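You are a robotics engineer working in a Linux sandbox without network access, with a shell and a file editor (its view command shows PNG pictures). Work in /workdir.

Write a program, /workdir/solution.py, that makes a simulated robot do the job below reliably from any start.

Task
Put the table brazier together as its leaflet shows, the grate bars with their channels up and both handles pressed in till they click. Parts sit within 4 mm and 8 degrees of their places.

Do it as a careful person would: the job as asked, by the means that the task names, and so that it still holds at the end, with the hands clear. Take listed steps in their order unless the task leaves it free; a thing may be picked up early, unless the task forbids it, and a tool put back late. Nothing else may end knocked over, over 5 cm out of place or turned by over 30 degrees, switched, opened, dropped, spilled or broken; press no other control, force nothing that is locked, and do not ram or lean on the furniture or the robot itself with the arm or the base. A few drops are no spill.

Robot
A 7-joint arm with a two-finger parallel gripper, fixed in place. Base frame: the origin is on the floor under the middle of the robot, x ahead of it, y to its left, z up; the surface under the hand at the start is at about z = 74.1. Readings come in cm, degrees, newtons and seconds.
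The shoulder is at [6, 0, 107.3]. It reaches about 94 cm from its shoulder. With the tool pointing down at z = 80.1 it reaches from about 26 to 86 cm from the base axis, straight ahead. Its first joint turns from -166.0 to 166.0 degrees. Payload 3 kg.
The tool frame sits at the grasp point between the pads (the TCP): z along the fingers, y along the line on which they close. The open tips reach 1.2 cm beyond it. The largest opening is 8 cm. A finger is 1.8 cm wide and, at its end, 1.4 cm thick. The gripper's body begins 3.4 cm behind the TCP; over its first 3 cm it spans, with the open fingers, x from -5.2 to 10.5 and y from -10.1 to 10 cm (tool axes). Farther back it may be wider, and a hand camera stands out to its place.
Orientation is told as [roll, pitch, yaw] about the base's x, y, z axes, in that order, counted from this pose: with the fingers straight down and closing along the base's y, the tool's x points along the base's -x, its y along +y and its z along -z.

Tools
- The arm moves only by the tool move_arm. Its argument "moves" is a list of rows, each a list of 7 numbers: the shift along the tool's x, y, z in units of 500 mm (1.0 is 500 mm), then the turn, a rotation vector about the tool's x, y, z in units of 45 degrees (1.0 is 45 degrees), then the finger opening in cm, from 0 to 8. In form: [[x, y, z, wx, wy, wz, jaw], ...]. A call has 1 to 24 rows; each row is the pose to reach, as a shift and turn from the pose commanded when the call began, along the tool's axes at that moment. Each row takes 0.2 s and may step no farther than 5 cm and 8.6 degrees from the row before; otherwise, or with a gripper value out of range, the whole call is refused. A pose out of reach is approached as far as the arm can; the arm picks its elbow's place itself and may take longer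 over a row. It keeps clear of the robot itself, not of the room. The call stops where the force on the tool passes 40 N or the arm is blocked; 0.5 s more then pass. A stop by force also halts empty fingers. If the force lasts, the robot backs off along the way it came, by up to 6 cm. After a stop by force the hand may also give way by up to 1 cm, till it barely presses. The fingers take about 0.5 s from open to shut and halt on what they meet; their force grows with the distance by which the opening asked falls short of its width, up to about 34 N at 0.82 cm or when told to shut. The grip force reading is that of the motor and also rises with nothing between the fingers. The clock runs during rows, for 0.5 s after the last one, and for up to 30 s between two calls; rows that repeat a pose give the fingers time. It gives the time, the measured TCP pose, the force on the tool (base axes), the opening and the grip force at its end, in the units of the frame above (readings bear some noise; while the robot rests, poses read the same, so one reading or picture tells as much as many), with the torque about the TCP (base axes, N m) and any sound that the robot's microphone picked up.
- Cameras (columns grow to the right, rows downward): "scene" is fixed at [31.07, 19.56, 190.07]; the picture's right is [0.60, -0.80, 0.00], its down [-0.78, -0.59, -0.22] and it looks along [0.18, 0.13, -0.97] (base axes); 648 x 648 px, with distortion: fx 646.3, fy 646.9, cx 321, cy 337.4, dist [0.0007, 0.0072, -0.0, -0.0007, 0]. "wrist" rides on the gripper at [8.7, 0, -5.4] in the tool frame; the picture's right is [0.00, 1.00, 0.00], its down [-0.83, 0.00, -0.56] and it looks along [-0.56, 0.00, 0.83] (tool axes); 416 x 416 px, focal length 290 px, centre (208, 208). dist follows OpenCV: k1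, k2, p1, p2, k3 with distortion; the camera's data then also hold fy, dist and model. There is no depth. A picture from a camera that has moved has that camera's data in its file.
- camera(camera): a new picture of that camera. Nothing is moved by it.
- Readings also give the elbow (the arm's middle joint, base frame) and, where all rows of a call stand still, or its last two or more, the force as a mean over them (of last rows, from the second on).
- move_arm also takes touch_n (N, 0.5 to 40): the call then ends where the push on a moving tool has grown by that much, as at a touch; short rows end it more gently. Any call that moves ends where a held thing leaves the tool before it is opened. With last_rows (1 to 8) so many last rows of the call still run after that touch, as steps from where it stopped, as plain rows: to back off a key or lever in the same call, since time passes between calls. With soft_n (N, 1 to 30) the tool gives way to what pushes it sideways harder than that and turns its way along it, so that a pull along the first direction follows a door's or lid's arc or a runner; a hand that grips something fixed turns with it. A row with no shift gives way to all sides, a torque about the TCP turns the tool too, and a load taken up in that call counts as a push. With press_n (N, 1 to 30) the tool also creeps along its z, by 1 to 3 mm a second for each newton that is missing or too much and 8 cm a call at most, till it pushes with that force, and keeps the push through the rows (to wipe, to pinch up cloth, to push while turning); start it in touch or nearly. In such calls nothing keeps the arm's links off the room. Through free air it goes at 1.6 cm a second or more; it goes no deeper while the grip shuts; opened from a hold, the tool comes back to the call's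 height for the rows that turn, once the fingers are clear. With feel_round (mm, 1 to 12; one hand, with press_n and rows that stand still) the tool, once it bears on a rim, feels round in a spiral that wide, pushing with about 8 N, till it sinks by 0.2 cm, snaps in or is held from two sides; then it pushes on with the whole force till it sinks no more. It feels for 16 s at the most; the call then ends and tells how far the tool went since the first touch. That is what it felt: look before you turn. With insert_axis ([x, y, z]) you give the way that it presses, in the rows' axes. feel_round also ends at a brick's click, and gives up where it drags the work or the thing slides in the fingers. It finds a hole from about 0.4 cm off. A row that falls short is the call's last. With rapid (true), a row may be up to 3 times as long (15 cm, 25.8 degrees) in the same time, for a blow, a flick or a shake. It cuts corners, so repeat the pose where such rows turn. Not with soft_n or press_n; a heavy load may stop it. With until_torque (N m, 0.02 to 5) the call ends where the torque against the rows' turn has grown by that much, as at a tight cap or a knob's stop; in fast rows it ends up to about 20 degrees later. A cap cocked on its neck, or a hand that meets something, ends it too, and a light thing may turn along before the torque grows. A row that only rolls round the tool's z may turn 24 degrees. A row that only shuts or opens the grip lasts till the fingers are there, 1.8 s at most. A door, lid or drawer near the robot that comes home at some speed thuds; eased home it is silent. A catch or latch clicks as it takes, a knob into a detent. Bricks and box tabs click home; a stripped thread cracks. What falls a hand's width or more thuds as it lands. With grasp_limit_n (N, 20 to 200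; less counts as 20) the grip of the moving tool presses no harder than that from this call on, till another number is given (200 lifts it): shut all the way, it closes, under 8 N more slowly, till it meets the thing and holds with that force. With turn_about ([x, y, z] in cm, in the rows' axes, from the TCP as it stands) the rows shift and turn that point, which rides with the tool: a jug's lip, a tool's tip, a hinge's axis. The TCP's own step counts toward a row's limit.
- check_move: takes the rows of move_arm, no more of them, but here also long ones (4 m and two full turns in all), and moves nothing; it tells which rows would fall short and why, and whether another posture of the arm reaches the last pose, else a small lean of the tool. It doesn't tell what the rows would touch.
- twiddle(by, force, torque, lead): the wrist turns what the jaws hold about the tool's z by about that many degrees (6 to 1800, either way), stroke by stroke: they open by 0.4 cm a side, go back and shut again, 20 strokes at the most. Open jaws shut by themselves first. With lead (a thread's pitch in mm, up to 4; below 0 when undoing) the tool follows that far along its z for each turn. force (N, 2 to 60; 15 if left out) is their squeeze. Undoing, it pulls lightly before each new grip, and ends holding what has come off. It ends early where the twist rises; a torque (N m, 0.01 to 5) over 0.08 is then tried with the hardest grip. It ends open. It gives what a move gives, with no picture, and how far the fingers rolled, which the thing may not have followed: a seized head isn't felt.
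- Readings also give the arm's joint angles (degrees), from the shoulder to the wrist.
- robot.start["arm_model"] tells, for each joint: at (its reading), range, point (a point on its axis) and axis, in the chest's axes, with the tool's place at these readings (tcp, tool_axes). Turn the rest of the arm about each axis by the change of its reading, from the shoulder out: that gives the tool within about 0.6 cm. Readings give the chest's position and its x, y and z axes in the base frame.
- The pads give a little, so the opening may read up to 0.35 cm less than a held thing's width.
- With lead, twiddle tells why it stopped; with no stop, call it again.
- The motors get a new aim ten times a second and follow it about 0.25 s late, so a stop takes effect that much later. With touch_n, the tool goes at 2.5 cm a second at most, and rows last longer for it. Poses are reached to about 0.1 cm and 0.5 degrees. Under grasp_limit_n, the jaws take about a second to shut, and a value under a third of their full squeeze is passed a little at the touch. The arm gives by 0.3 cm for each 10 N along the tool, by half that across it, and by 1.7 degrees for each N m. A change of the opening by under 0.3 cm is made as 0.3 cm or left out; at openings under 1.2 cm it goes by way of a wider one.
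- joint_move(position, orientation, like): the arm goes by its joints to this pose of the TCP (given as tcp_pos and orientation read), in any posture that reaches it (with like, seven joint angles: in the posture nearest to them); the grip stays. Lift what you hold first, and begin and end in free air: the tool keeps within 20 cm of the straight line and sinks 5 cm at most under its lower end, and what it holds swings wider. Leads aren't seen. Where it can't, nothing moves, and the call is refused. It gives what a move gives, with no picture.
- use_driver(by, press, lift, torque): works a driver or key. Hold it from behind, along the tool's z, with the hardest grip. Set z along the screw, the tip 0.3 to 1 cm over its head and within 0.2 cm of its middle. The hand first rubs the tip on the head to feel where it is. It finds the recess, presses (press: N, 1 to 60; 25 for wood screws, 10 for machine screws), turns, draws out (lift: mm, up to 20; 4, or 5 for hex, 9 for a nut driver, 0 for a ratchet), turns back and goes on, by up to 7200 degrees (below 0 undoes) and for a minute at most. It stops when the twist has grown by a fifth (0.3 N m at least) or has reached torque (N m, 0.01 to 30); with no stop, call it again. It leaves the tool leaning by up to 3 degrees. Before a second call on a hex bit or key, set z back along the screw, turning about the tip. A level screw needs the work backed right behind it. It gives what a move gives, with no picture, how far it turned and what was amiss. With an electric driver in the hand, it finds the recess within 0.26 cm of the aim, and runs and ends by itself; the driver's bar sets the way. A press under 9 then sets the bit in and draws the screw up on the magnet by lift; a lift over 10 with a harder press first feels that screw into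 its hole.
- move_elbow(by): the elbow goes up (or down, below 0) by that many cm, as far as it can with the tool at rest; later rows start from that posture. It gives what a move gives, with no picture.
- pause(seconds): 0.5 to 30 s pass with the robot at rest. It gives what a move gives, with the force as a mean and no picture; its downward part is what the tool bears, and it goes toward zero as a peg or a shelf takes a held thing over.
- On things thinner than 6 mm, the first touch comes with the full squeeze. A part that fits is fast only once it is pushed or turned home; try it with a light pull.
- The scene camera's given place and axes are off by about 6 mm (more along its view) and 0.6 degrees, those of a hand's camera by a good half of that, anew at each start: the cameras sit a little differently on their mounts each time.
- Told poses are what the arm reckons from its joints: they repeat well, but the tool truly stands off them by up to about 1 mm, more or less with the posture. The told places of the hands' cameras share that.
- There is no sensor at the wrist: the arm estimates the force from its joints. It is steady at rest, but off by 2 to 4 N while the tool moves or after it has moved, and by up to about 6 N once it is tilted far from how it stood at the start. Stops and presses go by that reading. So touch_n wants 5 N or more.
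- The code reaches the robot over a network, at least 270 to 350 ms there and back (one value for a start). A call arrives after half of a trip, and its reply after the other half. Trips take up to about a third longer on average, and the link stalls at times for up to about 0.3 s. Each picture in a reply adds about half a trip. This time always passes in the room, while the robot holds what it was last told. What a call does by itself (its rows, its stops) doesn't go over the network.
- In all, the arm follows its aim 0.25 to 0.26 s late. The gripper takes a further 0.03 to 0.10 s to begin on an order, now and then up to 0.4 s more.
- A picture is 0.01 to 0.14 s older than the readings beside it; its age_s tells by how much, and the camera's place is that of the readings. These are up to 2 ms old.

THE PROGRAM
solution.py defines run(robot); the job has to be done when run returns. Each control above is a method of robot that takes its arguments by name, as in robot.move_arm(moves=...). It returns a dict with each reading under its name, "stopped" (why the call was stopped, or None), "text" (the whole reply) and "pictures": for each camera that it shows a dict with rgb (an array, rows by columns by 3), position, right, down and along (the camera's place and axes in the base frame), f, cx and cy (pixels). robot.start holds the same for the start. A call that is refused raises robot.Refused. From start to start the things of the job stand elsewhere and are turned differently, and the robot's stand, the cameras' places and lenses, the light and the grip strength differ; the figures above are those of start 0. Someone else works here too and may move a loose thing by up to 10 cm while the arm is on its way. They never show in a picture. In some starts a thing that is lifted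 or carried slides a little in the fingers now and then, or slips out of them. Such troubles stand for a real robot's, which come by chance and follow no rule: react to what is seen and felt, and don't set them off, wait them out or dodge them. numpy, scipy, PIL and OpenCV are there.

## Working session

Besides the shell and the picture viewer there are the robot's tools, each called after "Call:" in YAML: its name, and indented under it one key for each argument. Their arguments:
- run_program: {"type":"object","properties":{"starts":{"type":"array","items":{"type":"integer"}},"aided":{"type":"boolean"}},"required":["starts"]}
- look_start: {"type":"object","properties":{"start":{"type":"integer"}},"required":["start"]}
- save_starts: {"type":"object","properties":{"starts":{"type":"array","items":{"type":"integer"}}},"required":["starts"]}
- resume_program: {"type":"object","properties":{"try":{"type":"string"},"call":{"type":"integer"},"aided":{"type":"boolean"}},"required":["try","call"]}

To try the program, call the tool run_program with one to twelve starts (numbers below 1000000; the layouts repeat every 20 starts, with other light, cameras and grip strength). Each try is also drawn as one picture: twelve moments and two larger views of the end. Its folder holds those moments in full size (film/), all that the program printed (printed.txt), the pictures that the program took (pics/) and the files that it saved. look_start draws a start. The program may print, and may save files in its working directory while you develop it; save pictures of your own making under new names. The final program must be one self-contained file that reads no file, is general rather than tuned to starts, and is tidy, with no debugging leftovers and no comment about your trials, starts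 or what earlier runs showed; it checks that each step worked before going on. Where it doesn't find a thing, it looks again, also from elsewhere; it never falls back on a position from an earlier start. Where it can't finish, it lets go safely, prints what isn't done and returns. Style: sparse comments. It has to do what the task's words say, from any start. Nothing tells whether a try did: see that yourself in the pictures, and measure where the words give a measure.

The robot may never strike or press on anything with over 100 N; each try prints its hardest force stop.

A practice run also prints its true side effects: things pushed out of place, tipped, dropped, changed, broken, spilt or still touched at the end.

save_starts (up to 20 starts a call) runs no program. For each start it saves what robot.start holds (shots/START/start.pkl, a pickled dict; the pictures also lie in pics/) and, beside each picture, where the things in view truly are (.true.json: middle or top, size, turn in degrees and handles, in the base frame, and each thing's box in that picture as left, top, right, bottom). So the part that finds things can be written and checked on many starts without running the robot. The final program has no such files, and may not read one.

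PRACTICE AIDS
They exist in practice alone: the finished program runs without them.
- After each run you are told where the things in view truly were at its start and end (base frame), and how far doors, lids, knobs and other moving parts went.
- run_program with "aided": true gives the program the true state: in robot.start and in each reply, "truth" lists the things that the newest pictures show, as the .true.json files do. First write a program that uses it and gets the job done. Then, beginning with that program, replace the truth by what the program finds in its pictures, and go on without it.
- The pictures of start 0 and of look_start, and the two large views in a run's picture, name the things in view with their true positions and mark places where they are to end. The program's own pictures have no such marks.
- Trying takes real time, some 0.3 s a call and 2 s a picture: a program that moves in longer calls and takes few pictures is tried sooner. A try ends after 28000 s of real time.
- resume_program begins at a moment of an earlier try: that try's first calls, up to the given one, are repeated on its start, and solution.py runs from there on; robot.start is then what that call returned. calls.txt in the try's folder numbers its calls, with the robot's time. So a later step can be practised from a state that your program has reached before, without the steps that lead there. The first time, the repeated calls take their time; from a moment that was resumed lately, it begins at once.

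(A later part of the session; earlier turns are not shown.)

```bash
cd /workdir && ls && wc -l src/*.py dev/*.py && cat src/a_geom.py src/b_parts.py
```

```text
build.py
dev
ed.py
geo.py
lg.sh
lst.py
mont.py
pics
runs
shots
show.py
solution.py
src
start0
t1.py
t10.py
t11.py
t12.py
t2.py
t3.py
t4.py
t5.py
t6.py
t7.py
t8.py
t9.py
v
  184 src/a_geom.py
  107 src/b_parts.py
  302 src/c_view.py
   67 src/d_find.py
   98 src/e_arm.py
  177 src/f_plan.py
  310 src/g_job.py
   33 dev/base0.py
   17 dev/collect.py
   96 dev/dimfit.py
   16 dev/e1.py
    8 dev/e2.py
   21 dev/e3.py
   22 dev/e4.py
   27 dev/lib.py
   53 dev/log.py
 1538 total
"""Assembles the table brazier: bricks, grease pot, gutter, combs, grate bars, handles.

Every part is found by fitting the edges of a solid model to the pictures.
Lengths are in cm, angles in degrees, poses are 4x4 matrices in the base frame.
"""
import itertools

import cv2
import numpy as np
from scipy.ndimage import grey_erosion, grey_opening
from scipy.spatial import ConvexHull
from scipy.spatial.transform import Rotation

UP = np.array([0.0, 0.0, 1.0])


# ---------------------------------------------------------------- poses

def shift(x=0.0, y=0.0, z=0.0):
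    T = np.eye(4)
    T[:3, 3] = x, y, z
    return T


def turn(x=0.0, y=0.0, z=0.0):
    T = np.eye(4)
    T[:3, :3] = Rotation.from_rotvec([x, y, z], degrees=True).as_matrix()
    return T


def twist(d):
    return shift(*d[:3]) @ turn(*d[3:])


def untwist(T):
    return np.r_[T[:3, 3], Rotation.from_matrix(T[:3, :3]).as_rotvec(degrees=True)]


def inv(T):
    return np.linalg.inv(T)


def carry(T, points):
    return np.asarray(points, float) @ T[:3, :3].T + T[:3, 3]


def unit(v):
    return v / np.maximum(np.linalg.norm(v, axis=-1, keepdims=True), 1e-12)


def wrap(angle, period=360.0):
    return (angle + period / 2) % period - period / 2


def yaw_of(T):
    return np.degrees(np.arctan2(T[1, 0], T[0, 0]))


def tilt_of(T):
    return np.degrees(np.arccos(np.clip(T[2, 2], -1, 1)))


def level(position, yaw):
    return shift(*position) @ turn(z=yaw)


def above(T, height):
    return shift(z=height) @ T


def rolled(angle, height):
    return shift(z=height) @ turn(x=angle) @ shift(z=-height)


# ---------------------------------------------------------------- solid models

def span(a):
    return (-a, a) if np.isscalar(a) else a


def box(x, y, z):
    return np.array(list(itertools.product(span(x), span(y), span(z))), float)


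def prism(outline, axis, extent):
    return np.array([np.insert(np.array(p, float), axis, e) for e in span(extent) for p in outline])


def rod(radius, axis, extent, at=(0, 0), sides=24):
    a = np.arange(sides) * 2 * np.pi / sides
    return prism(np.c_[np.cos(a), np.sin(a)] * radius + at, axis, extent)


def hoop(radius, z, at=(0, 0), sides=24):
    a = np.arange(sides + 1) * 2 * np.pi / sides
    radius = radius / np.cos(np.pi / sides)
    return np.c_[at[0] + radius * np.cos(a), at[1] + radius * np.sin(a), np.full(sides + 1, z)]


def skin(outline, axis, extent, step):
    """Points all over the sides of a prism."""
    loop = np.array(outline + outline[:1], float)
    rim = np.vstack([np.linspace(a, b, int(np.linalg.norm(b - a) / step) + 1, endpoint=False)
                     for a, b in zip(loop, loop[1:])])
    layers = np.linspace(-extent, extent, int(2 * extent / step) + 2)
    return np.vstack([np.insert(rim, axis, e, axis=1) for e in layers])


def both_ends(solids):
    return [s * [side, 1, 1] for s in solids for side in (1, -1)]


class Shape:
    """A union of convex solids, with points along its edges. Lines lie on faces that look up."""

    def __init__(self, solids, lines=(), blind=(), step=0.4):
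        self.solids = list(solids) + list(blind)
        hulls = [ConvexHull(s) for s in self.solids]
        self.planes = [np.unique(h.equations.round(6), axis=0) for h in hulls]
        self.bounds = np.array([[s.min(0), s.max(0)] for s in self.solids])
        self.corners = np.vstack(list(solids) + list(lines))
        edges, first = [], 0
        for solid, hull in zip(solids, hulls):
            normal = hull.equations[:, :3]
            for f, others in enumerate(hull.neighbors):
                for k, g in enumerate(others):
                    if f < g and normal[f] @ normal[g] < 0.9999:
                        i, j = np.delete(hull.simplices[f], k) + first
                        edges.append((i, j, normal[f], normal[g], False))
            first += len(solid)
        for line in lines:
            edges += [(first + i, first + i + 1, UP, UP, True) for i in range(len(line) - 1)]
            first += len(line)
        rows = []
        for i, j, a, b, drawn in edges:
            n = max(1, round(np.linalg.norm(self.corners[j] - self.corners[i]) / step))
            rows += [(i, j, (k + 0.5) / n, drawn, *a, *b) for k in range(n)]
        self._keep(np.array(rows))
        self._keep(self.rows[self._creased() | (self.rows[:, 3] > 0)])

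    def _keep(self, rows):
        self.rows = rows
        a, b = self.corners[rows[:, 0].astype(int)], self.corners[rows[:, 1].astype(int)]
        self.points = a + (b - a) * rows[:, 2:3]
        self.tangents = unit(b - a)
        self.left, self.right = rows[:, 4:7], rows[:, 7:10]
        self.round = ((self.left * self.right).sum(1) > 0.95) & (rows[:, 3] == 0)

    def _creased(self):
        a = (np.arange(36)[:, None, None] + 0.37) * np.pi / 18
        ring = np.cos(a) * self.left + np.sin(a) * np.cross(self.tangents, self.left)
        filled = (self.gap((self.points + 0.01 * ring).reshape(-1, 3)) < 0).reshape(36, -1).sum(0)
        return np.where(self.round, filled < 20, (abs(filled - 18) > 1) & (filled < 34))

    def gap(self, points):
        """About how far the points are outside the shape; below zero inside."""
        return np.min([(points @ p[:, :3].T + p[:, 3]).max(1) for p in self.planes], axis=0)

    def hides(self, points, eye, grown=-0.01):
        hidden = np.zeros(len(points), bool)
        rays = eye - points
        rays[abs(rays) < 1e-9] = 1e-9
        for planes, (low, high) in zip(self.planes, self.bounds):
            a, b = (low - grown - points) / rays, (high + grown - points) / rays
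            enter, leave = np.minimum(a, b).max(1), np.maximum(a, b).min(1)
            near = np.flatnonzero(~hidden & (np.maximum(enter, 0) < np.minimum(leave, 1)))
            if len(near):
                rate = rays[near] @ planes[:, :3].T + 1e-12
                t = (grown - planes[:, 3] - points[near] @ planes[:, :3].T) / rate
                enter, leave = np.where(rate < 0, t, 0).max(1), np.where(rate > 0, t, 1).min(1)
                hidden[near] = np.maximum(enter, 0) < np.minimum(leave, 1)
        return hidden

    def facing(self, eye):
        """The edge points seen from the eye, with the outward direction of those on the outline."""
        rays = unit(eye - self.points)
        a, b = (rays * self.left).sum(1), (rays * self.right).sum(1)
        index = np.flatnonzero((a * b < 0) | (~self.round & (np.minimum(a, b) > 0)))
        index = index[~self.hides(self.points[index], eye)]
        out = unit(np.cross(self.tangents, rays))[index]
        out *= np.sign((out * (self.left + self.right)[index]).sum(1))[:, None]
        beside = self.points[index] + 0.08 * out
        out[self.hides(beside - 30 * rays[index], beside + 30 * rays[index], 0.0)] = 0
        return index, out


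# ---------------------------------------------------------------- the kit
# The pan's frame: on the bench under the middle of its board, x to the right, y to the back.
# A part's frame: the middle of its foot, x along its length.

BOARD, FLOOR, RIM, TRAY = 2.0, 5.9, 9.9, 0.9
MIDDLE, DRAIN = 2.28, -7.92
BAYS = (-9.3, -3.1, 3.1, 9.3)
SLOTS = ((-3.62, 8.1), (8.39, 8.55))
BRACKET, SOCKET, SOCKET_FLOOR = 7.77, 14.6, 6.9
NOTCH, BAR_MIDDLE, GRIP = 2.35, 1.29, 7.58


def pan_shape():
    front, back, walls = MIDDLE - 7.3, MIDDLE + 7.3, (5.55, RIM)
    whole = [box(15.58, 10.63, (0, 1.83)), box(13.6, (front + 0.3, back - 0.3), (5.55, FLOOR)),
             box(13.6, (front, front + 0.3), walls), box(13.6, (back - 0.3, back), walls),
             rod(2.32, 2, (1.83, 2.63), (0, DRAIN))]
    half = [box((13.6, 13.9), (front, back), walls), box((10.8, 12.9), (DRAIN - 1.55, front), (7.4, BRACKET)),
            box((12.65, 12.9), (DRAIN - 1.33, DRAIN + 1.33), (BRACKET, 8.7))]
    lines = [hoop(2.06, 2.63, (0, DRAIN))]
    for s in (-1, 1):
        half += [rod(0.71, 2, (6.47, RIM), (SOCKET, MIDDLE + 4 * s)),
                 box((10.8, 12.9), (DRAIN + 1.33 * s, DRAIN + 1.55 * s), (BRACKET, 8.7))]
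        for y, z in SLOTS:
            cheek = [(0.3, z), (0.7, z), (0.7, RIM), (0.5, RIM), (0.3, RIM - 0.35)]
            half.append(prism([(y + s * a, b) for a, b in cheek], 0, (12.9, 13.6)))
        for x in BAYS[2:]:
            half += [box((x + 2.37 * s, x + 2.57 * s), (MIDDLE - 5.38, MIDDLE + 5.38), (FLOOR, 6.4)),
                     box((x - 2.37, x + 2.37), (MIDDLE + 5.18 * s, MIDDLE + 5.38 * s), (FLOOR, 6.4))]
    half += [box((12.9, 13.6), (y - 0.7, y + 0.7), (z - 0.4, z)) for y, z in SLOTS]
    return Shape(whole + both_ends(half), lines, step=0.6)


def comb_shape():
    teeth = [prism([(x - 1.27, NOTCH), (min(x + 1.27, 13.5), NOTCH), (min(x + 0.22, 13.5), 3.4),
                    (x - 0.22, 3.4)], 1, 0.25) for x in np.arange(1.5, 14, 3)]
    return Shape([box(13.5, 0.25, (0, NOTCH))] + both_ends(teeth))


def bar_shape():
    side = [prism([(0.2, 0), (0.85, 0.6), (0.73, 0.69), (0.14, 0.15)], 0, 9.5),
            prism([(0.85, 0.6), (0.85, 1.48), (0.73, 1.48), (0.73, 0.69)], 0, 9.5)]
    keel = prism([(0.2, 0), (0.14, 0.15), (-0.14, 0.15), (-0.2, 0)], 0, 9.5)
    return Shape(side + [s * [1, -1, 1] for s in side] + [keel])


def gutter_shape():
    walls = [box(12.5, (0.91 * s, 1.2 * s), (0.27, 1.77)) for s in (-1, 1)]
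    return Shape([box(12.5, 1.2, (0, 0.27))] + walls + both_ends([box((12.21, 12.5), 0.91, (0.27, 1.77))]))


def bright(r, g, b):
    return np.log(r + g + 40) / 0.25


def dark(r, g, b):
    return -np.log(2 * r + g + 40) / 0.5


def blue(r, g, b):
    return (b - r) / (r + b + 30) / 0.35


def grey(r, g, b):
    return -abs(b - r) / (r + b + 30) / 0.15


def orange(r, g, b):
    return (np.minimum(r, 1.4 * g) - b) / (r + b + 60) / 0.14


class Kind:
    """A kind of part: its model, the tint that sets it off, its bounding blocks and footprint."""

    def __init__(self, name, shape, cue, half, height, blocks=None):
        self.name, self.shape, self.cue, self.half, self.height = name, shape, cue, half, height
        blocks = blocks or [box(*half, (0, height))]
        self.blocks = np.array([[(b.max(0) + b.min(0)) / 2, (b.max(0) - b.min(0)) / 2] for b in blocks])
        if half[0] == half[1]:
            a = np.arange(48) * np.pi / 24
            self.rim = np.c_[np.cos(a), np.sin(a), np.cos(a), np.sin(a)] * [*half, 1 / 48, 1 / 48]
        else:
            ends = min(0.4, 2 * half[1] / half[0])
            self.rim = np.array([row for t in np.linspace(-0.95, 0.95, 60) for s in (-1, 1) for row in (
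                [t * half[0], s * half[1], 0, s * (1 - ends) / 120],
                [s * half[0], t * half[1], s * ends / 120, 0])])


PAN = Kind("pan", pan_shape(), dark, (13.9, 7.3), RIM, [
    box(15.7, 10.75, (0, BOARD)), box(13.9, (MIDDLE - 7.3, MIDDLE + 7.3), (0, FLOOR)),
    box(13.9, (MIDDLE - 7.3, MIDDLE - 7), (0, RIM)), box(13.9, (MIDDLE + 7, MIDDLE + 7.3), (0, RIM)),
    *both_ends([box((13.6, 15.3), (MIDDLE - 7.3, MIDDLE + 7.3), (0, RIM)),
                box((10.8, 12.9), (DRAIN - 1.55, MIDDLE - 7.3), (7.4, 8.7))])])
BRICK = Kind("firebrick", Shape([box(5, 2.2, (0.05, 1.8))]), bright, (5, 2.2), 2.0)
POT = Kind("grease pot", Shape([rod(1.9, 2, (0.05, 3.14))], [hoop(1.57, 3.14)]), blue, (1.9, 1.9), 3.2)
GUTTER = Kind("gutter", gutter_shape(), blue, (12.5, 1.2), 1.8)
COMB = Kind("comb", comb_shape(), dark, (13.5, 0.25), 3.45)
BAR = Kind("grate bar", bar_shape(), grey, (9.5, 0.85), 1.5)
HANDLE = Kind("handle", Shape([rod(1.04, 0, 4.62, (0, GRIP))] + both_ends([rod(0.29, 2, (0, GRIP), (4, 0))])),
              orange, (4.62, 1.04), GRIP + 1.05)
RAILS = Kind("rack", None, None, (6.6, 2.1), 1.1, both_ends([box((5.4, 6.6), 2.1, (-1.2, 1.1))]))

FINGER = Shape([box(0.86, (0, 0.938), (-0.53, 0.99)), box(0.86, (0.95, 1.44), (-0.53, 0.99))],
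               blind=[prism([(0.8, -0.56), (1.6, -0.56), (1.5, -2.2), (2.7, -2.2)], 0, 0.9),
                      box(1.3, (0.9, 2.7), (-4, -2))], step=0.15)
```

```bash
cd /workdir && cat src/c_view.py src/d_find.py
```

```text
# ---------------------------------------------------------------- pictures

MOUNT = np.array([[0, -0.827, -0.5622, 8.63], [1, 0, 0, 0], [0, -0.5622, 0.827, -5.3], [0, 0, 0, 1]])
DIRECTIONS = 12


class View:
    """A picture. `errors` holds, for each camera, how it truly sits against its told place."""

    def __init__(self, picture, camera, errors, opening=8.0):
        self.camera, self.errors, self.opening = camera, errors, opening
        self.told = shift(*picture["position"])
        axes = np.array([picture[k] for k in ("right", "down", "along")], float).T
        self.told[:3, :3] = Rotation.from_matrix(axes).as_matrix()
        self.tool = self.told @ inv(MOUNT) if camera == "wrist" else None
        self.focal = np.array([picture["f"], picture.get("fy", picture["f"])])
        self.centre = np.array([picture["cx"], picture["cy"]]) - 0.5
        rgb = np.ascontiguousarray(picture["rgb"], dtype=np.uint8)
        if picture.get("dist") is not None:
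            K = np.diag([*self.focal, 1.0])
            K[:2, 2] = self.centre
            rgb = cv2.undistort(rgb, K, np.array(picture["dist"], float))
        self.rgb = rgb
        self.image = cv2.GaussianBlur(rgb.astype(np.float32), (0, 0), 0.6)
        self.size = np.array(rgb.shape[1::-1])
        self._maps = {}

    @property
    def pose(self):
        return self.told @ self.errors[self.camera]

    def pixels(self, local):
        return local[..., :2] / np.maximum(local[..., 2:], 0.1) * self.focal + self.centre

    def project(self, points):
        return self.pixels(carry(inv(self.pose), points))

    def inside(self, pixels, margin=3):
        return ((pixels > margin) & (pixels < self.size - 1 - margin)).all(-1)

    def sample(self, pixels, image=None):
        grid = np.asarray(pixels, np.float32)
        flat = grid.reshape(len(grid), -1, 2)
        out = cv2.remap(self.image if image is None else image, flat[..., 0], flat[..., 1],
                        cv2.INTER_LINEAR, borderMode=cv2.BORDER_REPLICATE)
        return out.reshape(grid.shape[:-1] + out.shape[2:])

    def fingers(self):
        if self.tool is None:
            return []
        return [(FINGER, self.tool @ turn(z=a) @ shift(y=self.opening / 2)) for a in (0, 180)]

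    def clear(self, points, screens=(), fingers=True):
        """Which points are in the picture and behind none of the (shape, pose) screens."""
        local = carry(inv(self.pose), points)
        free = (local[:, 2] > 2) & self.inside(self.pixels(local))
        for shape, T in list(screens) + (self.fingers() if fingers else []):
            back = inv(T)
            grown = 0.1 if shape is FINGER else -0.02
            free[free] = ~shape.hides(carry(back, points[free]), carry(back, self.pose[:3, 3]), grown)
        return free

    def tint(self, cue):
        if cue not in self._maps:
            self._maps[cue] = cue(*np.moveaxis(self.image, 2, 0))
        return self._maps[cue]

    def edge_maps(self, slack):
        """For each direction, how much of an edge lies within `slack` pixels."""
        if 0 not in self._maps:
            gx, gy = (cv2.Sobel(self.image, cv2.CV_32F, *d, scale=1 / 8) for d in ((1, 0), (0, 1)))
            light = cv2.GaussianBlur(self.image.mean(2), (0, 0), 2) + 40
            xx, xy, yy = ((a * b).sum(2) / light ** 2 for a, b in ((gx, gx), (gx, gy), (gy, gy)))
            self._maps[0] = []
            for a in np.arange(DIRECTIONS) * np.pi / DIRECTIONS:
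                c, s = float(np.cos(a)), float(np.sin(a))
                power = c * c * xx + 2 * c * s * xy + s * s * yy
                self._maps[0].append(power / (power + 0.05 ** 2) * (power / (xx + yy + 1e-9)) ** 6)
        if slack not in self._maps:
            maps = []
            for m in self._maps[0]:
                m = cv2.dilate(m, np.ones((2 * int(slack / 2) + 1,) * 2, np.uint8))
                m = cv2.GaussianBlur(m, (0, 0), slack / 2)
                maps.append(m - 0.5 * cv2.blur(m, (21, 21)))
            self._maps[slack] = np.array(maps)
        return self._maps[slack]


class Edges:
    """The edges of a shape that one picture shows."""

    def __init__(self, view, shape, T, screens=(), cue=None):
        index, out = shape.facing(carry(inv(T), view.pose[:3, 3]))
        free = view.clear(carry(T, shape.points[index]), screens, shape is not FINGER)
        self.view, self.cue, self.out = view, cue, out[free]
        self.points, self.tangents = shape.points[index[free]], shape.tangents[index[free]]
        self.crosswise = abs(self.tangents[:, 0]) < 0.9

    def __len__(self):
        return len(self.points)

    def trace(self, T):
        """Camera coordinates, pixels, picture normals, and whether these point off the shape."""
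        M = inv(self.view.pose) @ T
        local = carry(M, self.points)
        pixels = self.view.pixels(local)
        along, out = (self.view.pixels(local + 0.01 * d @ M[:3, :3].T) - pixels
                      for d in (self.tangents, self.out))
        normals = unit(np.c_[-along[:, 1], along[:, 0]])
        return local, pixels, normals, np.sign((out * normals).sum(1))

    def match(self, T, spread):
        """For each point the likeliest colour step across it: its offset in pixels and its weight."""
        local, pixels, normals, outward = self.trace(T)
        s = np.arange(-np.ceil(2.5 * spread) - 1, np.ceil(2.5 * spread) + 1.01, 0.5)
        line = pixels[:, None] + s[:, None] * normals[:, None]
        side = np.c_[normals[:, 1], -normals[:, 0]][:, None]
        profile = sum(self.view.sample(line + k * side) for k in (-1.5, 0, 1.5)) / 3
        slope = np.linalg.norm(profile[:, 2:] - profile[:, :-2], axis=2)
        a, b, c = slope[:, :-2], slope[:, 1:-1], slope[:, 2:]
        peak = (b > a) & (b >= c)
        offsets = s[2:-2] + np.where(peak, 0.25 * (c - a) / np.maximum(2 * b - a - c, 1e-6), 0)
        power = (b / (profile[:, 2:-2].mean(2) + 40)) ** 2
        likely = peak * power / (power + 0.05 ** 2) * np.exp(-0.5 * (offsets / spread) ** 2)
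        if self.cue:
            tint = self.cue(*np.moveaxis(profile, 2, 0))
            fall = (tint[:, :-4] - tint[:, 4:]) * outward[:, None]
            likely *= np.where(outward[:, None] == 0, 0.7, 0.55 + 0.45 * np.tanh(5 * fall))
        best = np.arange(len(self)), likely.argmax(1)
        return local, normals, offsets[best], likely[best]

    def scores(self, T, poses, slack):
        """How well each of the poses near T lies on picture edges, summed for long and cross edges."""
        _, _, normals, outward = self.trace(T)
        way = np.round(np.arctan2(normals[:, 1], normals[:, 0]) * DIRECTIONS / np.pi).astype(int)
        M = (inv(self.view.pose) @ poses).astype(np.float32)
        sums = np.zeros((2, len(poses)))
        for k, group in enumerate((~self.crosswise, self.crosswise)):
            use = np.flatnonzero(group)
            if len(use):
                use = use[np.linspace(0, len(use) - 1, min(len(use), 120)).astype(int)]
                local = self.points[use] @ M[:, :3, :3].transpose(0, 2, 1) + M[:, None, :3, 3]
                at = np.clip(self.view.pixels(local).round(), 0, self.view.size - 1).astype(int)
                u, v = at[..., 0], at[..., 1]
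                score = self.view.edge_maps(slack)[way[use] % DIRECTIONS, v, u]
                if self.cue:
                    rise = rising(self.view.tint(self.cue), slack / 2)[v, u]
                    score = score - (rise * (normals * outward[:, None])[use]).sum(-1)
                sums[k] = score.mean(1) * group.sum()
        return sums


def rising(tint, blur):
    """The direction in which a tint rises, of length near 1 at a clear step."""
    smooth = cv2.GaussianBlur(tint, (0, 0), blur)
    g = np.dstack([cv2.Sobel(smooth, cv2.CV_32F, *d, scale=0.3 * blur) for d in ((1, 0), (0, 1))])
    return g / np.sqrt((g ** 2).sum(2, keepdims=True) + 0.25)


def grid(*axes):
    """Poses for all combinations of (reach, step) along x, y, z and about x, y, z."""
    ticks = [np.arange(-round(a[0] / a[1]), round(a[0] / a[1]) + 1) * a[1] if a else [0] for a in axes]
    d = np.array(list(itertools.product(*ticks, *[[0]] * (6 - len(axes)))), float)
    poses = np.tile(np.eye(4), (len(d), 1, 1))
    poses[:, :3, 3] = d[:, :3]
    poses[:, :3, :3] = Rotation.from_rotvec(d[:, 3:], degrees=True).as_matrix()
    return poses


def visible(kind, T, views, screens):
    return [e for e in (Edges(v, kind.shape, T, screens, kind.cue) for v in views) if len(e)]


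def search(kind, T, views, offsets, slack, screens=()):
    edges = visible(kind, T, views, screens)
    if not edges:
        return T
    counts = sum(np.array([(~e.crosswise).sum(), e.crosswise.sum()]) for e in edges)
    sums = sum(e.scores(T, T @ offsets, slack) for e in edges)
    return T @ offsets[np.argmax(1 / (counts + 8) @ sums)]


def pulls(edges, T, spread):
    """Weighted misses, and how they change with the shape's pose and with the camera's."""
    local, normals, miss, weight = edges.match(T, spread)
    g = normals * edges.view.focal / local[:, 2:]
    g = np.c_[g, -(g * local[:, :2]).sum(1) / local[:, 2]]
    own = g @ (inv(edges.view.pose) @ T)[:3, :3]
    J = np.c_[own, np.radians(np.cross(edges.points, own)), -g, -np.radians(np.cross(local, g))]
    root = np.sqrt(weight) / max(spread, 1.2)
    return miss * root, J * root[:, None]


def fit(kind, T, views, sigma, screens=(), spreads=(3, 2, 1.3, 0.9), prior=None):
    """Moves a pose onto the pictures' edges; sigma is how far it is expected to be from the prior."""
    prior = T if prior is None else prior
    stiff = 1 / np.array(sigma, float) ** 2
    for spread in spreads:
        edges = visible(kind, T, views, screens)
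        for _ in range(3):
            H, b = np.diag(stiff), -stiff * untwist(inv(prior) @ T)
            for e in edges:
                miss, J = pulls(e, T, spread)
                H, b = H + J[:, :6].T @ J[:, :6], b + J[:, :6].T @ miss
            T = T @ twist(np.linalg.solve(H, b))
    return T


def support(kind, T, views, screens=()):
    """From 0 to 1: how much of the long edges and of the cross edges the pictures bear out."""
    edges = visible(kind, T, views, screens)
    if not edges:
        return 0.0
    weight = np.concatenate([e.match(T, 1.3)[3] for e in edges])
    cross = np.concatenate([e.crosswise for e in edges])
    share = np.where(cross, min(4.0, (~cross).sum() / max(cross.sum(), 1)), 1.0)
    return float((weight * share).sum() / (share.sum() + 3))


def calibrate(kind, T, views, sigma, camera_sigma, spreads=(3, 2, 1.3, 0.9, 0.7)):
    """Fits how the camera truly sits, together with a thing's pose. The fingers count as marks."""
    errors, camera = views[0].errors, views[0].camera
    stiff, prior = 1 / np.r_[sigma, camera_sigma] ** 2, T
    for spread in spreads:
        edges = visible(kind, T, views, ()) if kind else []
        marks = [(Edges(v, shape, pose), pose) for v in views for shape, pose in v.fingers()]
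        for _ in range(3):
            H, b = np.diag(stiff), -stiff * np.r_[untwist(inv(prior) @ T), untwist(errors[camera])]
            for e, pose in [(e, T) for e in edges] + marks:
                miss, J = pulls(e, pose, spread)
                if pose is not T:
                    J[:, :6] = 0
                H, b = H + J.T @ J, b + J.T @ miss
            d = np.linalg.solve(H, b)
            T, errors[camera] = T @ twist(d[:6]), errors[camera] @ twist(d[6:])
    return T


def find_fingers(views):
    offsets = grid((1.2, 0.1), (1.2, 0.1), (1.2, 0.2))
    score = 0
    for v in views:
        for shape, pose in v.fingers():
            score += Edges(v, shape, pose).scores(pose, v.pose @ offsets @ inv(v.pose) @ pose, 3).sum(0)
    views[0].errors["wrist"] = views[0].errors["wrist"] @ inv(offsets[np.argmax(score)])
    calibrate(None, np.eye(4), views, np.ones(6), [0.5] * 3 + [0.15] * 3)


class Plan:
    """A picture laid out on a level plane, in the axes of a frame."""

    CELL = 0.25

    def __init__(self, view, frame, x, y):
        X, Y = np.meshgrid(*(np.arange(*span(a), self.CELL) for a in (x, y)))
        points = carry(frame, np.dstack([X, Y, 0 * X]))
        coarse = view.clear(points[::2, ::2].reshape(-1, 3)).reshape(X[::2, ::2].shape).astype(np.uint8)
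        known = cv2.resize(cv2.erode(coarse, np.ones((3, 3))), X.shape[::-1])
        known[len(known) // 2, known.shape[1] // 2] |= not known.any()
        left, top, width, height = cv2.boundingRect(known)
        crop = slice(top, top + height), slice(left, left + width)
        self.frame, self.points, self.known = frame, points[crop], known[crop] > 0
        self.image = view.sample(view.project(self.points))

    def outlines(self, kind, count):
        """The places where the outline of a kind stands out most."""
        rise = rising(kind.cue(*np.moveaxis(self.image, 2, 0)), 1.3) * self.known[..., None]
        n = int(np.hypot(*kind.half) / self.CELL) + 2

        def score(yaw):
            R = turn(z=yaw)[:2, :2]
            cells = (kind.rim[:, :2] @ R.T / self.CELL).round().astype(int) + n
            kernel = np.zeros((2 * n + 1, 2 * n + 1, 2), np.float32)
            np.add.at(kernel, (cells[:, 1], cells[:, 0]), -kind.rim[:, 2:] @ R.T)
            return sum(cv2.filter2D(rise[..., k].copy(), -1, kernel[..., k].copy()) for k in (0, 1))

        step = 180 if kind is POT else 2.5 if kind.half[0] > 9 else 5
        return self.peaks(score, step, kind.half, count)

    def dark_patches(self, half, count):
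        red = self.image[..., 0] / np.percentile(self.image[self.known][:, 0], 60)
        darkness = (np.clip(2.5 - 5 * red, -1, 1) * self.known).astype(np.float32)
        X, Y = np.meshgrid(*[np.arange(-75, 76) * self.CELL] * 2)

        def score(yaw):
            inside = (abs(carry(turn(z=-yaw), np.dstack([X, Y, 0 * X]))[..., :2]) < half).all(2)
            return cv2.filter2D(darkness, -1, (inside / inside.sum()).astype(np.float32))

        return self.peaks(score, 4, half, count)

    def peaks(self, score, step, half, count):
        scores = np.array([score(yaw) for yaw in np.arange(0, 180, step)])
        best, yaws = np.where(self.known, scores.max(0), -9), scores.argmax(0) * step
        found = []
        for _ in range(count):
            i = np.unravel_index(best.argmax(), best.shape)
            T = level(self.points[i], yaw_of(self.frame) + yaws[i])
            found.append((best[i], T))
            best[(abs(carry(inv(T), self.points)[..., :2]) < np.add(half, 1)).all(2)] = -9
        return found


# ---------------------------------------------------------------- finding things

BENCH_GUESS = 74.0
WORK_AREA = (-60, 60), (-40, 28)


def seen_spot(view, height):
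    eye, along = view.pose[:3, 3], view.pose[:3, 2]
    return eye + along * (height - eye[2]) / along[2]


def find_pan(views, bench):
    """The pan's pose, roughly, with how well the pictures bear it out."""
    z = bench + RIM - 2
    patches = [patch for view in views
               for patch in Plan(view, shift(*seen_spot(view, z)), 50, 50).dark_patches((14.5, 9), 2)]
    found = []
    for _, T in sorted(patches, key=lambda patch: -patch[0])[:3]:
        if T[:2, 1] @ T[:2, 3] < 0:
            T = T @ turn(z=180)
        T = T @ shift(0, -MIDDLE, bench - z)
        T = search(PAN, T, views, grid((3, 0.5), (3, 0.5), (1.4, 0.7), 0, 0, (8, 2)), 4)
        T = fit(PAN, T, views, [2, 2, 2, 0.01, 0.01, 3])
        found.append((support(PAN, T, views), T))
    return max(found, key=lambda f: f[0])


def overlap(a, A, b, B):
    """The share of one part's middle line that lies inside another part's footprint."""
    line = carry(inv(B) @ A, np.linspace(-1, 1, 15)[:, None] * [a.half[0], 0, 0])
    return (abs(line[:, :2]) < np.add(b.half, 0.5)).all(1).mean()


def find_parts(kind, views, frame, count, screens, wanted):
    """Poses of a kind of part standing about on the frame's plane, each with how clear it is."""
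    lift = kind.height - min(1.0, kind.height / 2)
    peaks = [(*peak, view) for view in views
             for peak in Plan(view, frame @ shift(z=lift), *WORK_AREA).outlines(kind, count + 2)]
    swing = 0 if kind is POT else (4, 1)
    found = []
    for score, T, view in sorted(peaks, key=lambda peak: -peak[0]):
        T = T @ shift(z=-lift)
        if score < 0.35 or len(found) >= count + 6:
            break
        if wanted(T) and not any(overlap(kind, T, kind, other) > 0.6 and q > 0.3 for q, other in found):
            T = search(kind, T, [view], grid((1.6, 0.2), (0.8, 0.2), 0, 0, 0, swing), 2, screens)
            T = fit(kind, T, [view], [1, 1, 0.1, 1, 1, 5], screens, (2, 1.3))
            T = fit(kind, T, views, [1, 1, 0.5, 4, 3, 3], screens, (3, 1.5))
            found.append((score * support(kind, T, views, screens), T))
            log("   cand", kind.name, score, found[-1][0], untwist(inv(frame) @ T)[:3].round(1), round(tilt_of(T)))  #dev
    return found


def find_leaflets(views, pan):
    """For each x of the pan's frame, the y at which the white cards behind the work begin."""
    x, y = np.arange(-70, 70, 0.5), np.arange(10, 45, 0.5)
    X, Y = np.meshgrid(x, y)
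    points, votes = carry(pan, np.dstack([X, Y, 0 * X])), 0
    for view in views:
        r, _, b = np.moveaxis(view.sample(view.project(points)) / np.median(view.image, axis=(0, 1)), 2, 0)
        seen = view.clear(points.reshape(-1, 3), [(PAN.shape, pan)]).reshape(X.shape)
        votes = votes + seen * np.where((b > 1.7) & (b > 1.2 * r), 1, -1)
    white = cv2.morphologyEx((votes > 0).astype(np.uint8), cv2.MORPH_OPEN, np.ones((4, 8)))
    front = np.where(white.any(0), y[white.argmax(0)], 30)
    return x, grey_erosion(grey_opening(front, 70), 7)
```

```bash
cd /workdir && cat src/e_arm.py src/f_plan.py
```

```text
# ---------------------------------------------------------------- the arm

DOWN = turn(y=180)
SHOULDER = np.array([6.0, 0.0, 107.3])
REACH = 70.3


class Mishap(Exception):
    """A step did not go as planned."""


def azimuth(point):
    return np.degrees(np.arctan2(point[1] - SHOULDER[1], point[0] - SHOULDER[0]))


def wrist_turn(T):
    """How far the last joint is from the middle of its range."""
    R = T @ DOWN
    return wrap(np.degrees(np.arctan2(R[1, 0] - R[0, 1], R[0, 0] + R[1, 1])) - azimuth(T[:3, 3]) - 45)


def stretch(T):
    """The distance from the shoulder to the wrist."""
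    flange = T[:3, 3] - 20.7 * T[:3, 2] - SHOULDER
    along = flange @ T[:3, 2]
    return np.hypot(along, np.sqrt(flange @ flange - along ** 2) - 8.8)


def between(A, B, shares):
    """Tool poses on the way from A to B, turning the way that the wrist allows."""
    ends = []
    for T in (A, B):
        yaw = wrist_turn(T) + azimuth(T[:3, 3]) + 45
        ends.append(np.r_[T[:3, 3], yaw, untwist(turn(z=-yaw) @ T @ DOWN)[3:]])
    blends = [ends[0] + t * (ends[1] - ends[0]) for t in shares]
    return [level(v[:3], v[3]) @ turn(*v[4:]) @ DOWN for v in blends]


def looking(target, yaw, slant, distance):
    """The tool pose whose camera looks at a point, heading `yaw` and `slant` off the plumb line."""
    camera = level(target, yaw) @ turn(y=34.2 - slant) @ DOWN @ shift(*-MOUNT[:3, 3]) @ MOUNT
    return camera @ shift(z=-distance) @ inv(MOUNT)


class Arm:
    def __init__(self, robot):
        self.robot, self.jaw, self.heard = robot, 8.0, ""
        self.note(robot.start)
        self.aim = self.pose

    def note(self, reading):
        self.reading, self.opening = reading, reading["opening"]
        self.force = np.array(reading.get("mean force", reading["force"]))
        self.pose = shift(*reading["tcp_pos"])
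        self.pose[:3, :3] = Rotation.from_euler("xyz", reading["orientation"], degrees=True).as_matrix()
        self.pose = self.pose @ DOWN

    def send(self, poses, jaws=None, **options):
        back = inv(self.aim)
        rows = [[*map(float, untwist(back @ T) / [50, 50, 50, 45, 45, 45]), float(jaw)]
                for T, jaw in zip(poses, jaws or [self.jaw] * len(poses))]
        self.note(self.robot.move_arm(moves=rows, **options))
        self.jaw = rows[-1][6]
        miss = untwist(inv(poses[-1]) @ self.pose)
        stopped = self.reading["stopped"]
        log_move(self, len(rows), miss, options)  #dev
        # Joint friction leaves small misses; making up for more than half of one overshoots.
        self.aim = self.pose if stopped or np.linalg.norm(miss[:3]) > 1 else poses[-1] @ twist(miss / 2)
        return stopped

    def follow(self, *targets, jaw=None, pace=4.4):
        """Goes through free air by way of the targets, slowing down at each."""
        self.jaw = self.jaw if jaw is None else jaw
        rows, last = [], self.aim
        for target in targets:
            way = between(last, target, np.linspace(0, 1, 5))
            step = untwist(inv(way[0]) @ way[1]) * 4
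            need = max(np.linalg.norm(step[:3]) / pace, np.linalg.norm(step[3:]) / 8)
            speeds = np.r_[0.35, 0.7, np.ones(max(0, int(np.ceil(need - 2)))), 0.7, 0.35] if need > 0.2 else [1]
            leg = between(last, target, np.cumsum(speeds) / np.sum(speeds))
            if rows and len(rows[-1]) + len(leg) <= 24:
                rows[-1] += leg
            else:
                rows += [leg[i:i + 24] for i in range(0, len(leg), 24)]
            last = target
        for call in rows:
            if self.send(call):
                raise Mishap(f"a move was stopped: {self.reading['stopped']}")

    def feel(self, target, speed, force):
        """Goes straight to the target; true if something was touched on the way."""
        n = int(np.clip(np.ceil(np.linalg.norm((target - self.aim)[:3, 3]) / speed / 0.2), 1, 24))
        return self.send(between(self.aim, target, np.arange(1, n + 1) / n), touch_n=force)

    def grip(self, jaw):
        self.send([self.aim] * 2, [jaw] * 2)


# ---------------------------------------------------------------- planning

CEILING = 22.0  # the highest TCP over the bench that keeps the wrist under the shelf

FINGER_SKIN = skin([(0, 1.2), (1.44, 1.2), (1.5, -0.5), (2.6, -2.2), (2.6, -3.4), (0.9, -3.4), (0.8, -0.6),
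                    (0, -0.5)], 0, 0.9, 0.3)
BODY_SKIN = np.vstack([skin([(2, -3.4), (3.2, -10), (-3.2, -10), (-2, -3.4)], 1, 10.2, 0.8),
                       skin([(-2, -4.7), (-2, -9), (-5.2, -9), (-5.2, -4.7)], 1, 1.8, 0.7),
                       skin([(9.6, -4.4), (11, -6.7), (8.6, -9), (3, -10), (7, -6.2)], 1, 2, 0.7)])


class Handling:
    """How a kind is held: fingertip height, spots along it, play of the open jaws, depth of its seat."""

    def __init__(self, tip, spots, play, depth):
        self.tip, self.spots, self.play, self.depth = tip, spots, play, depth


HANDLING = {BRICK: Handling(1.0, (0, 1.5, -1.5, 3, -3), 1.2, 1.4),
            POT: Handling(1.9, (0,), 1.2, 0.9),
            GUTTER: Handling(0.8, (-4.6, 0, 4.6, -7, 7), 0.9, 1.1),
            COMB: Handling(2.05, (-1.5, 1.5, -4.5, 4.5), 1.2, 1.9),
            BAR: Handling(0.7, (-2, -3.8, 0, 3.8, -8.1, 8.1), 0.26, 1.3),
            HANDLE: Handling(6.63, (0,), 1.2, 3.3)}


class Part:
    def __init__(self, kind, pose):
        self.kind, self.pose, self.place = kind, pose, None


class Place:
    def __init__(self, name, kind, pose):
        self.name, self.kind, self.pose = name, kind, pose


def places():
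    """Where the parts belong in the pan's frame, in the leaflet's order."""
    (front, low), (back, high) = SLOTS
    slope = (high - low) / (back - front)
    bar = level([0, BAR_MIDDLE, low + NOTCH + slope * (BAR_MIDDLE - front)], 90) @ turn(y=-np.degrees(slope))
    steps = [(BRICK, [level([BAYS[i], MIDDLE, FLOOR], 90) for i in (0, 3, 1, 2)]),
             (POT, [level([0, DRAIN, BOARD], 90)]),
             (GUTTER, [shift(0, DRAIN, BRACKET)]),
             (COMB, [shift(0, y, z) for y, z in SLOTS[::-1]]),
             (BAR, [shift(x) @ bar for x in range(12, -13, -3)]),
             (HANDLE, [level([x, MIDDLE, SOCKET_FLOOR], 90) for x in (-SOCKET, SOCKET)])]
    return [Place(f"{kind.name} {i + 1}" if len(poses) > 1 else kind.name, kind, T)
            for kind, poses in steps for i, T in enumerate(poses)]


def twins(kind, T):
    """The poses in which a part looks the same."""
    return [T @ turn(z=a) for a in range(0, 360, 15 if kind is POT else 180)]


def grip_at(kind, spot, pitch, higher):
    """The tool's pose in the part's frame."""
    a = np.radians(pitch)
    height = HANDLING[kind].tip + higher + 1.2 * np.cos(a) + 0.4 * abs(np.sin(a))
    return shift(spot, 0, height) @ turn(y=pitch) @ DOWN


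def finger_points(opening):
    one = FINGER_SKIN + [0, opening / 2, 0]
    return np.vstack([one, one * [1, -1, 1]])


class Bench:
    """What is known to stand on the bench."""

    def __init__(self, pan, leaflets):
        self.frame, self.leaflets = pan, leaflets
        self.pan, self.parts, self.rails = Part(PAN, pan), [], []

    def others(self, part):
        return [p for p in [self.pan] + self.parts if p is not part]

    def screens(self, part):
        return [(p.kind.shape, p.pose) for p in self.others(part)
                if np.linalg.norm((p.pose - part.pose)[:2, 3]) < p.kind.half[0] + part.kind.half[0] + 8]

    def before_leaflets(self, points):
        x, y, z = carry(inv(self.frame), points).T
        return 0.94 * (np.interp(x, *self.leaflets) - y) + 0.34 * z

    def distances(self, points, part=None):
        """From each point to the nearest thing but the part."""
        gaps = np.minimum(points[:, 2] - self.frame[2, 3] - TRAY + 0.3, self.before_leaflets(points))
        centre, low = points.mean(0), points[:, 2].min()
        for other in self.others(part) + self.rails:
            if (np.linalg.norm(other.pose[:2, 3] - centre[:2]) > other.kind.half[0] + (40 if other is self.pan else 18)
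                    or other.pose[2, 3] + other.kind.height + 4 < low):
                continue
            local = carry(inv(other.pose), points)
            for middle, half in other.kind.blocks:
                out = abs(local - middle) - half
                worst = out.max(1)
                near = worst < gaps
                gaps[near] = np.minimum(gaps[near], np.minimum(worst[near], 0)
                                        + np.linalg.norm(np.maximum(out[near], 0), axis=1))
        return gaps

    def room(self, tool, opening, part=None):
        """The clearance of the fingers, and that of the rest of the hand and wrist."""
        flange = tool[:3, 3] - 20.7 * tool[:3, 2]
        side = unit(np.cross(tool[:3, 2], flange - SHOULDER))
        wrist = flange + 8.8 * np.cross(tool[:3, 2], side)
        balls = [tool[:3, 3] - d * tool[:3, 2] for d in (13, 17, 21)] + [wrist + d * side for d in (-6, 0, 6)]
        fingers = finger_points(opening)
        gaps = self.distances(np.vstack([carry(tool, np.vstack([fingers, BODY_SKIN])), balls]), part)
        gaps[-6:] -= [5.5] * 3 + [6.5] * 3
        return gaps[:len(fingers)].min(), gaps[len(fingers):].min()

    def effort(self, tool, opening, part, way=UP, limit=np.inf):
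        """How awkward it is to bring the hand to this pose along the way; infinite if it can't be done."""
        far, twisted = max(stretch(tool), stretch(shift(*2 * way) @ tool)), abs(wrist_turn(tool))
        cost = tilt_of(tool @ DOWN) / 10 + max(0, far - 67.5) ** 2 / 3 + max(0, twisted - 70) / 30
        if far > REACH or twisted > 145 or cost >= limit:
            return np.inf
        fingers = body = np.inf
        wish = -0.22 if part.kind is BAR else 0.3
        for lift in (0, 1, 2.5, 4.5, 7):
            pose = above(shift(*min(lift, 2.5) * way) @ tool, max(0, lift - 2.5))
            fingers, body = np.minimum((fingers, body), self.room(pose, opening, part))
            if fingers < -0.4 or body < 0.3:
                return np.inf
        return cost + 10 * max(0, wish - fingers) + 20 * max(0, wish - 0.3 - fingers) + 4 * max(0, 0.9 - body)

    def picks(self, part, grip):
        """Ways to take a part with this grip: extra cost, tool pose, opening and way in."""
        kind, handling = part.kind, HANDLING[part.kind]
        waist = (grip[2, 3] - 1.2 + kind.height) / 2
        for T in twins(kind, part.pose):
            upright = -np.degrees(np.arctan2(T[2, 1], T[2, 2]))
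            for roll in [0] * int(abs(upright) > 6) + [upright + lean for lean in range(-28, 29, 4)]:
                frame = T @ rolled(roll, waist)
                if stretch(frame @ grip) > REACH or (kind is POT and abs(roll) > 6):
                    continue
                askew = abs(np.sin(np.radians(roll))) * (kind is not HANDLE) * (abs(roll) > 3)
                for play in {handling.play, min(handling.play, 0.4)}:
                    opening = 2 * kind.half[1] + play + askew * (kind.height - handling.tip)
                    low = carry(frame @ grip, finger_points(opening))[:, 2].min() - self.frame[2, 3]
                    lift = max(0, TRAY + 0.1 - low)
                    yield (8 * askew + 4 * lift + handling.play - play,
                           above(frame @ grip, lift), opening, unit(np.cross(np.cross(frame[:3, 1], UP), frame[:3, 1])))

    def puts(self, part, goal, grip):
        """Ways to set a part down: extra cost, tool pose, opening and way in."""
        kind = part.kind
        for T in twins(kind, goal):
            for roll in (0, 3, -3, 5, -5) if kind is BRICK else (0,):
                edge = kind.half[1] * abs(np.sin(np.radians(roll)))
                yield abs(roll) / 4, T @ shift(z=edge) @ turn(x=roll) @ grip, 2 * kind.half[1] + 0.1, UP

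    def easiest(self, ways, part, limit=np.inf):
        best = None
        for extra, *way in sorted(ways, key=lambda w: w[0] + abs(wrist_turn(w[1])) / 100):
            cost = extra + self.effort(*way[:2], part, way[2], limit - extra)
            if cost < limit:
                limit, best = cost, way
        return (limit, best) if best else (np.inf, None)

    def plan(self, part, goal):
        """The grip with which a part is best taken and, given a goal, set down there."""
        best = np.inf, None
        for pitch, higher in itertools.product((0, -6, 6, -12, 12, -20, 20, 28), {0, 0.6 * (part.kind is COMB)}):
            for rank, spot in enumerate(HANDLING[part.kind].spots):
                grip, cost = grip_at(part.kind, spot, pitch, higher), 0.6 * rank + higher
                cost += self.easiest(self.picks(part, grip), part, best[0] - cost)[0]
                if goal is not None and cost < best[0]:
                    cost += self.easiest(self.puts(part, goal, grip), part, best[0] - cost)[0]
                if cost < best[0]:
                    best = cost, grip
        return best
```

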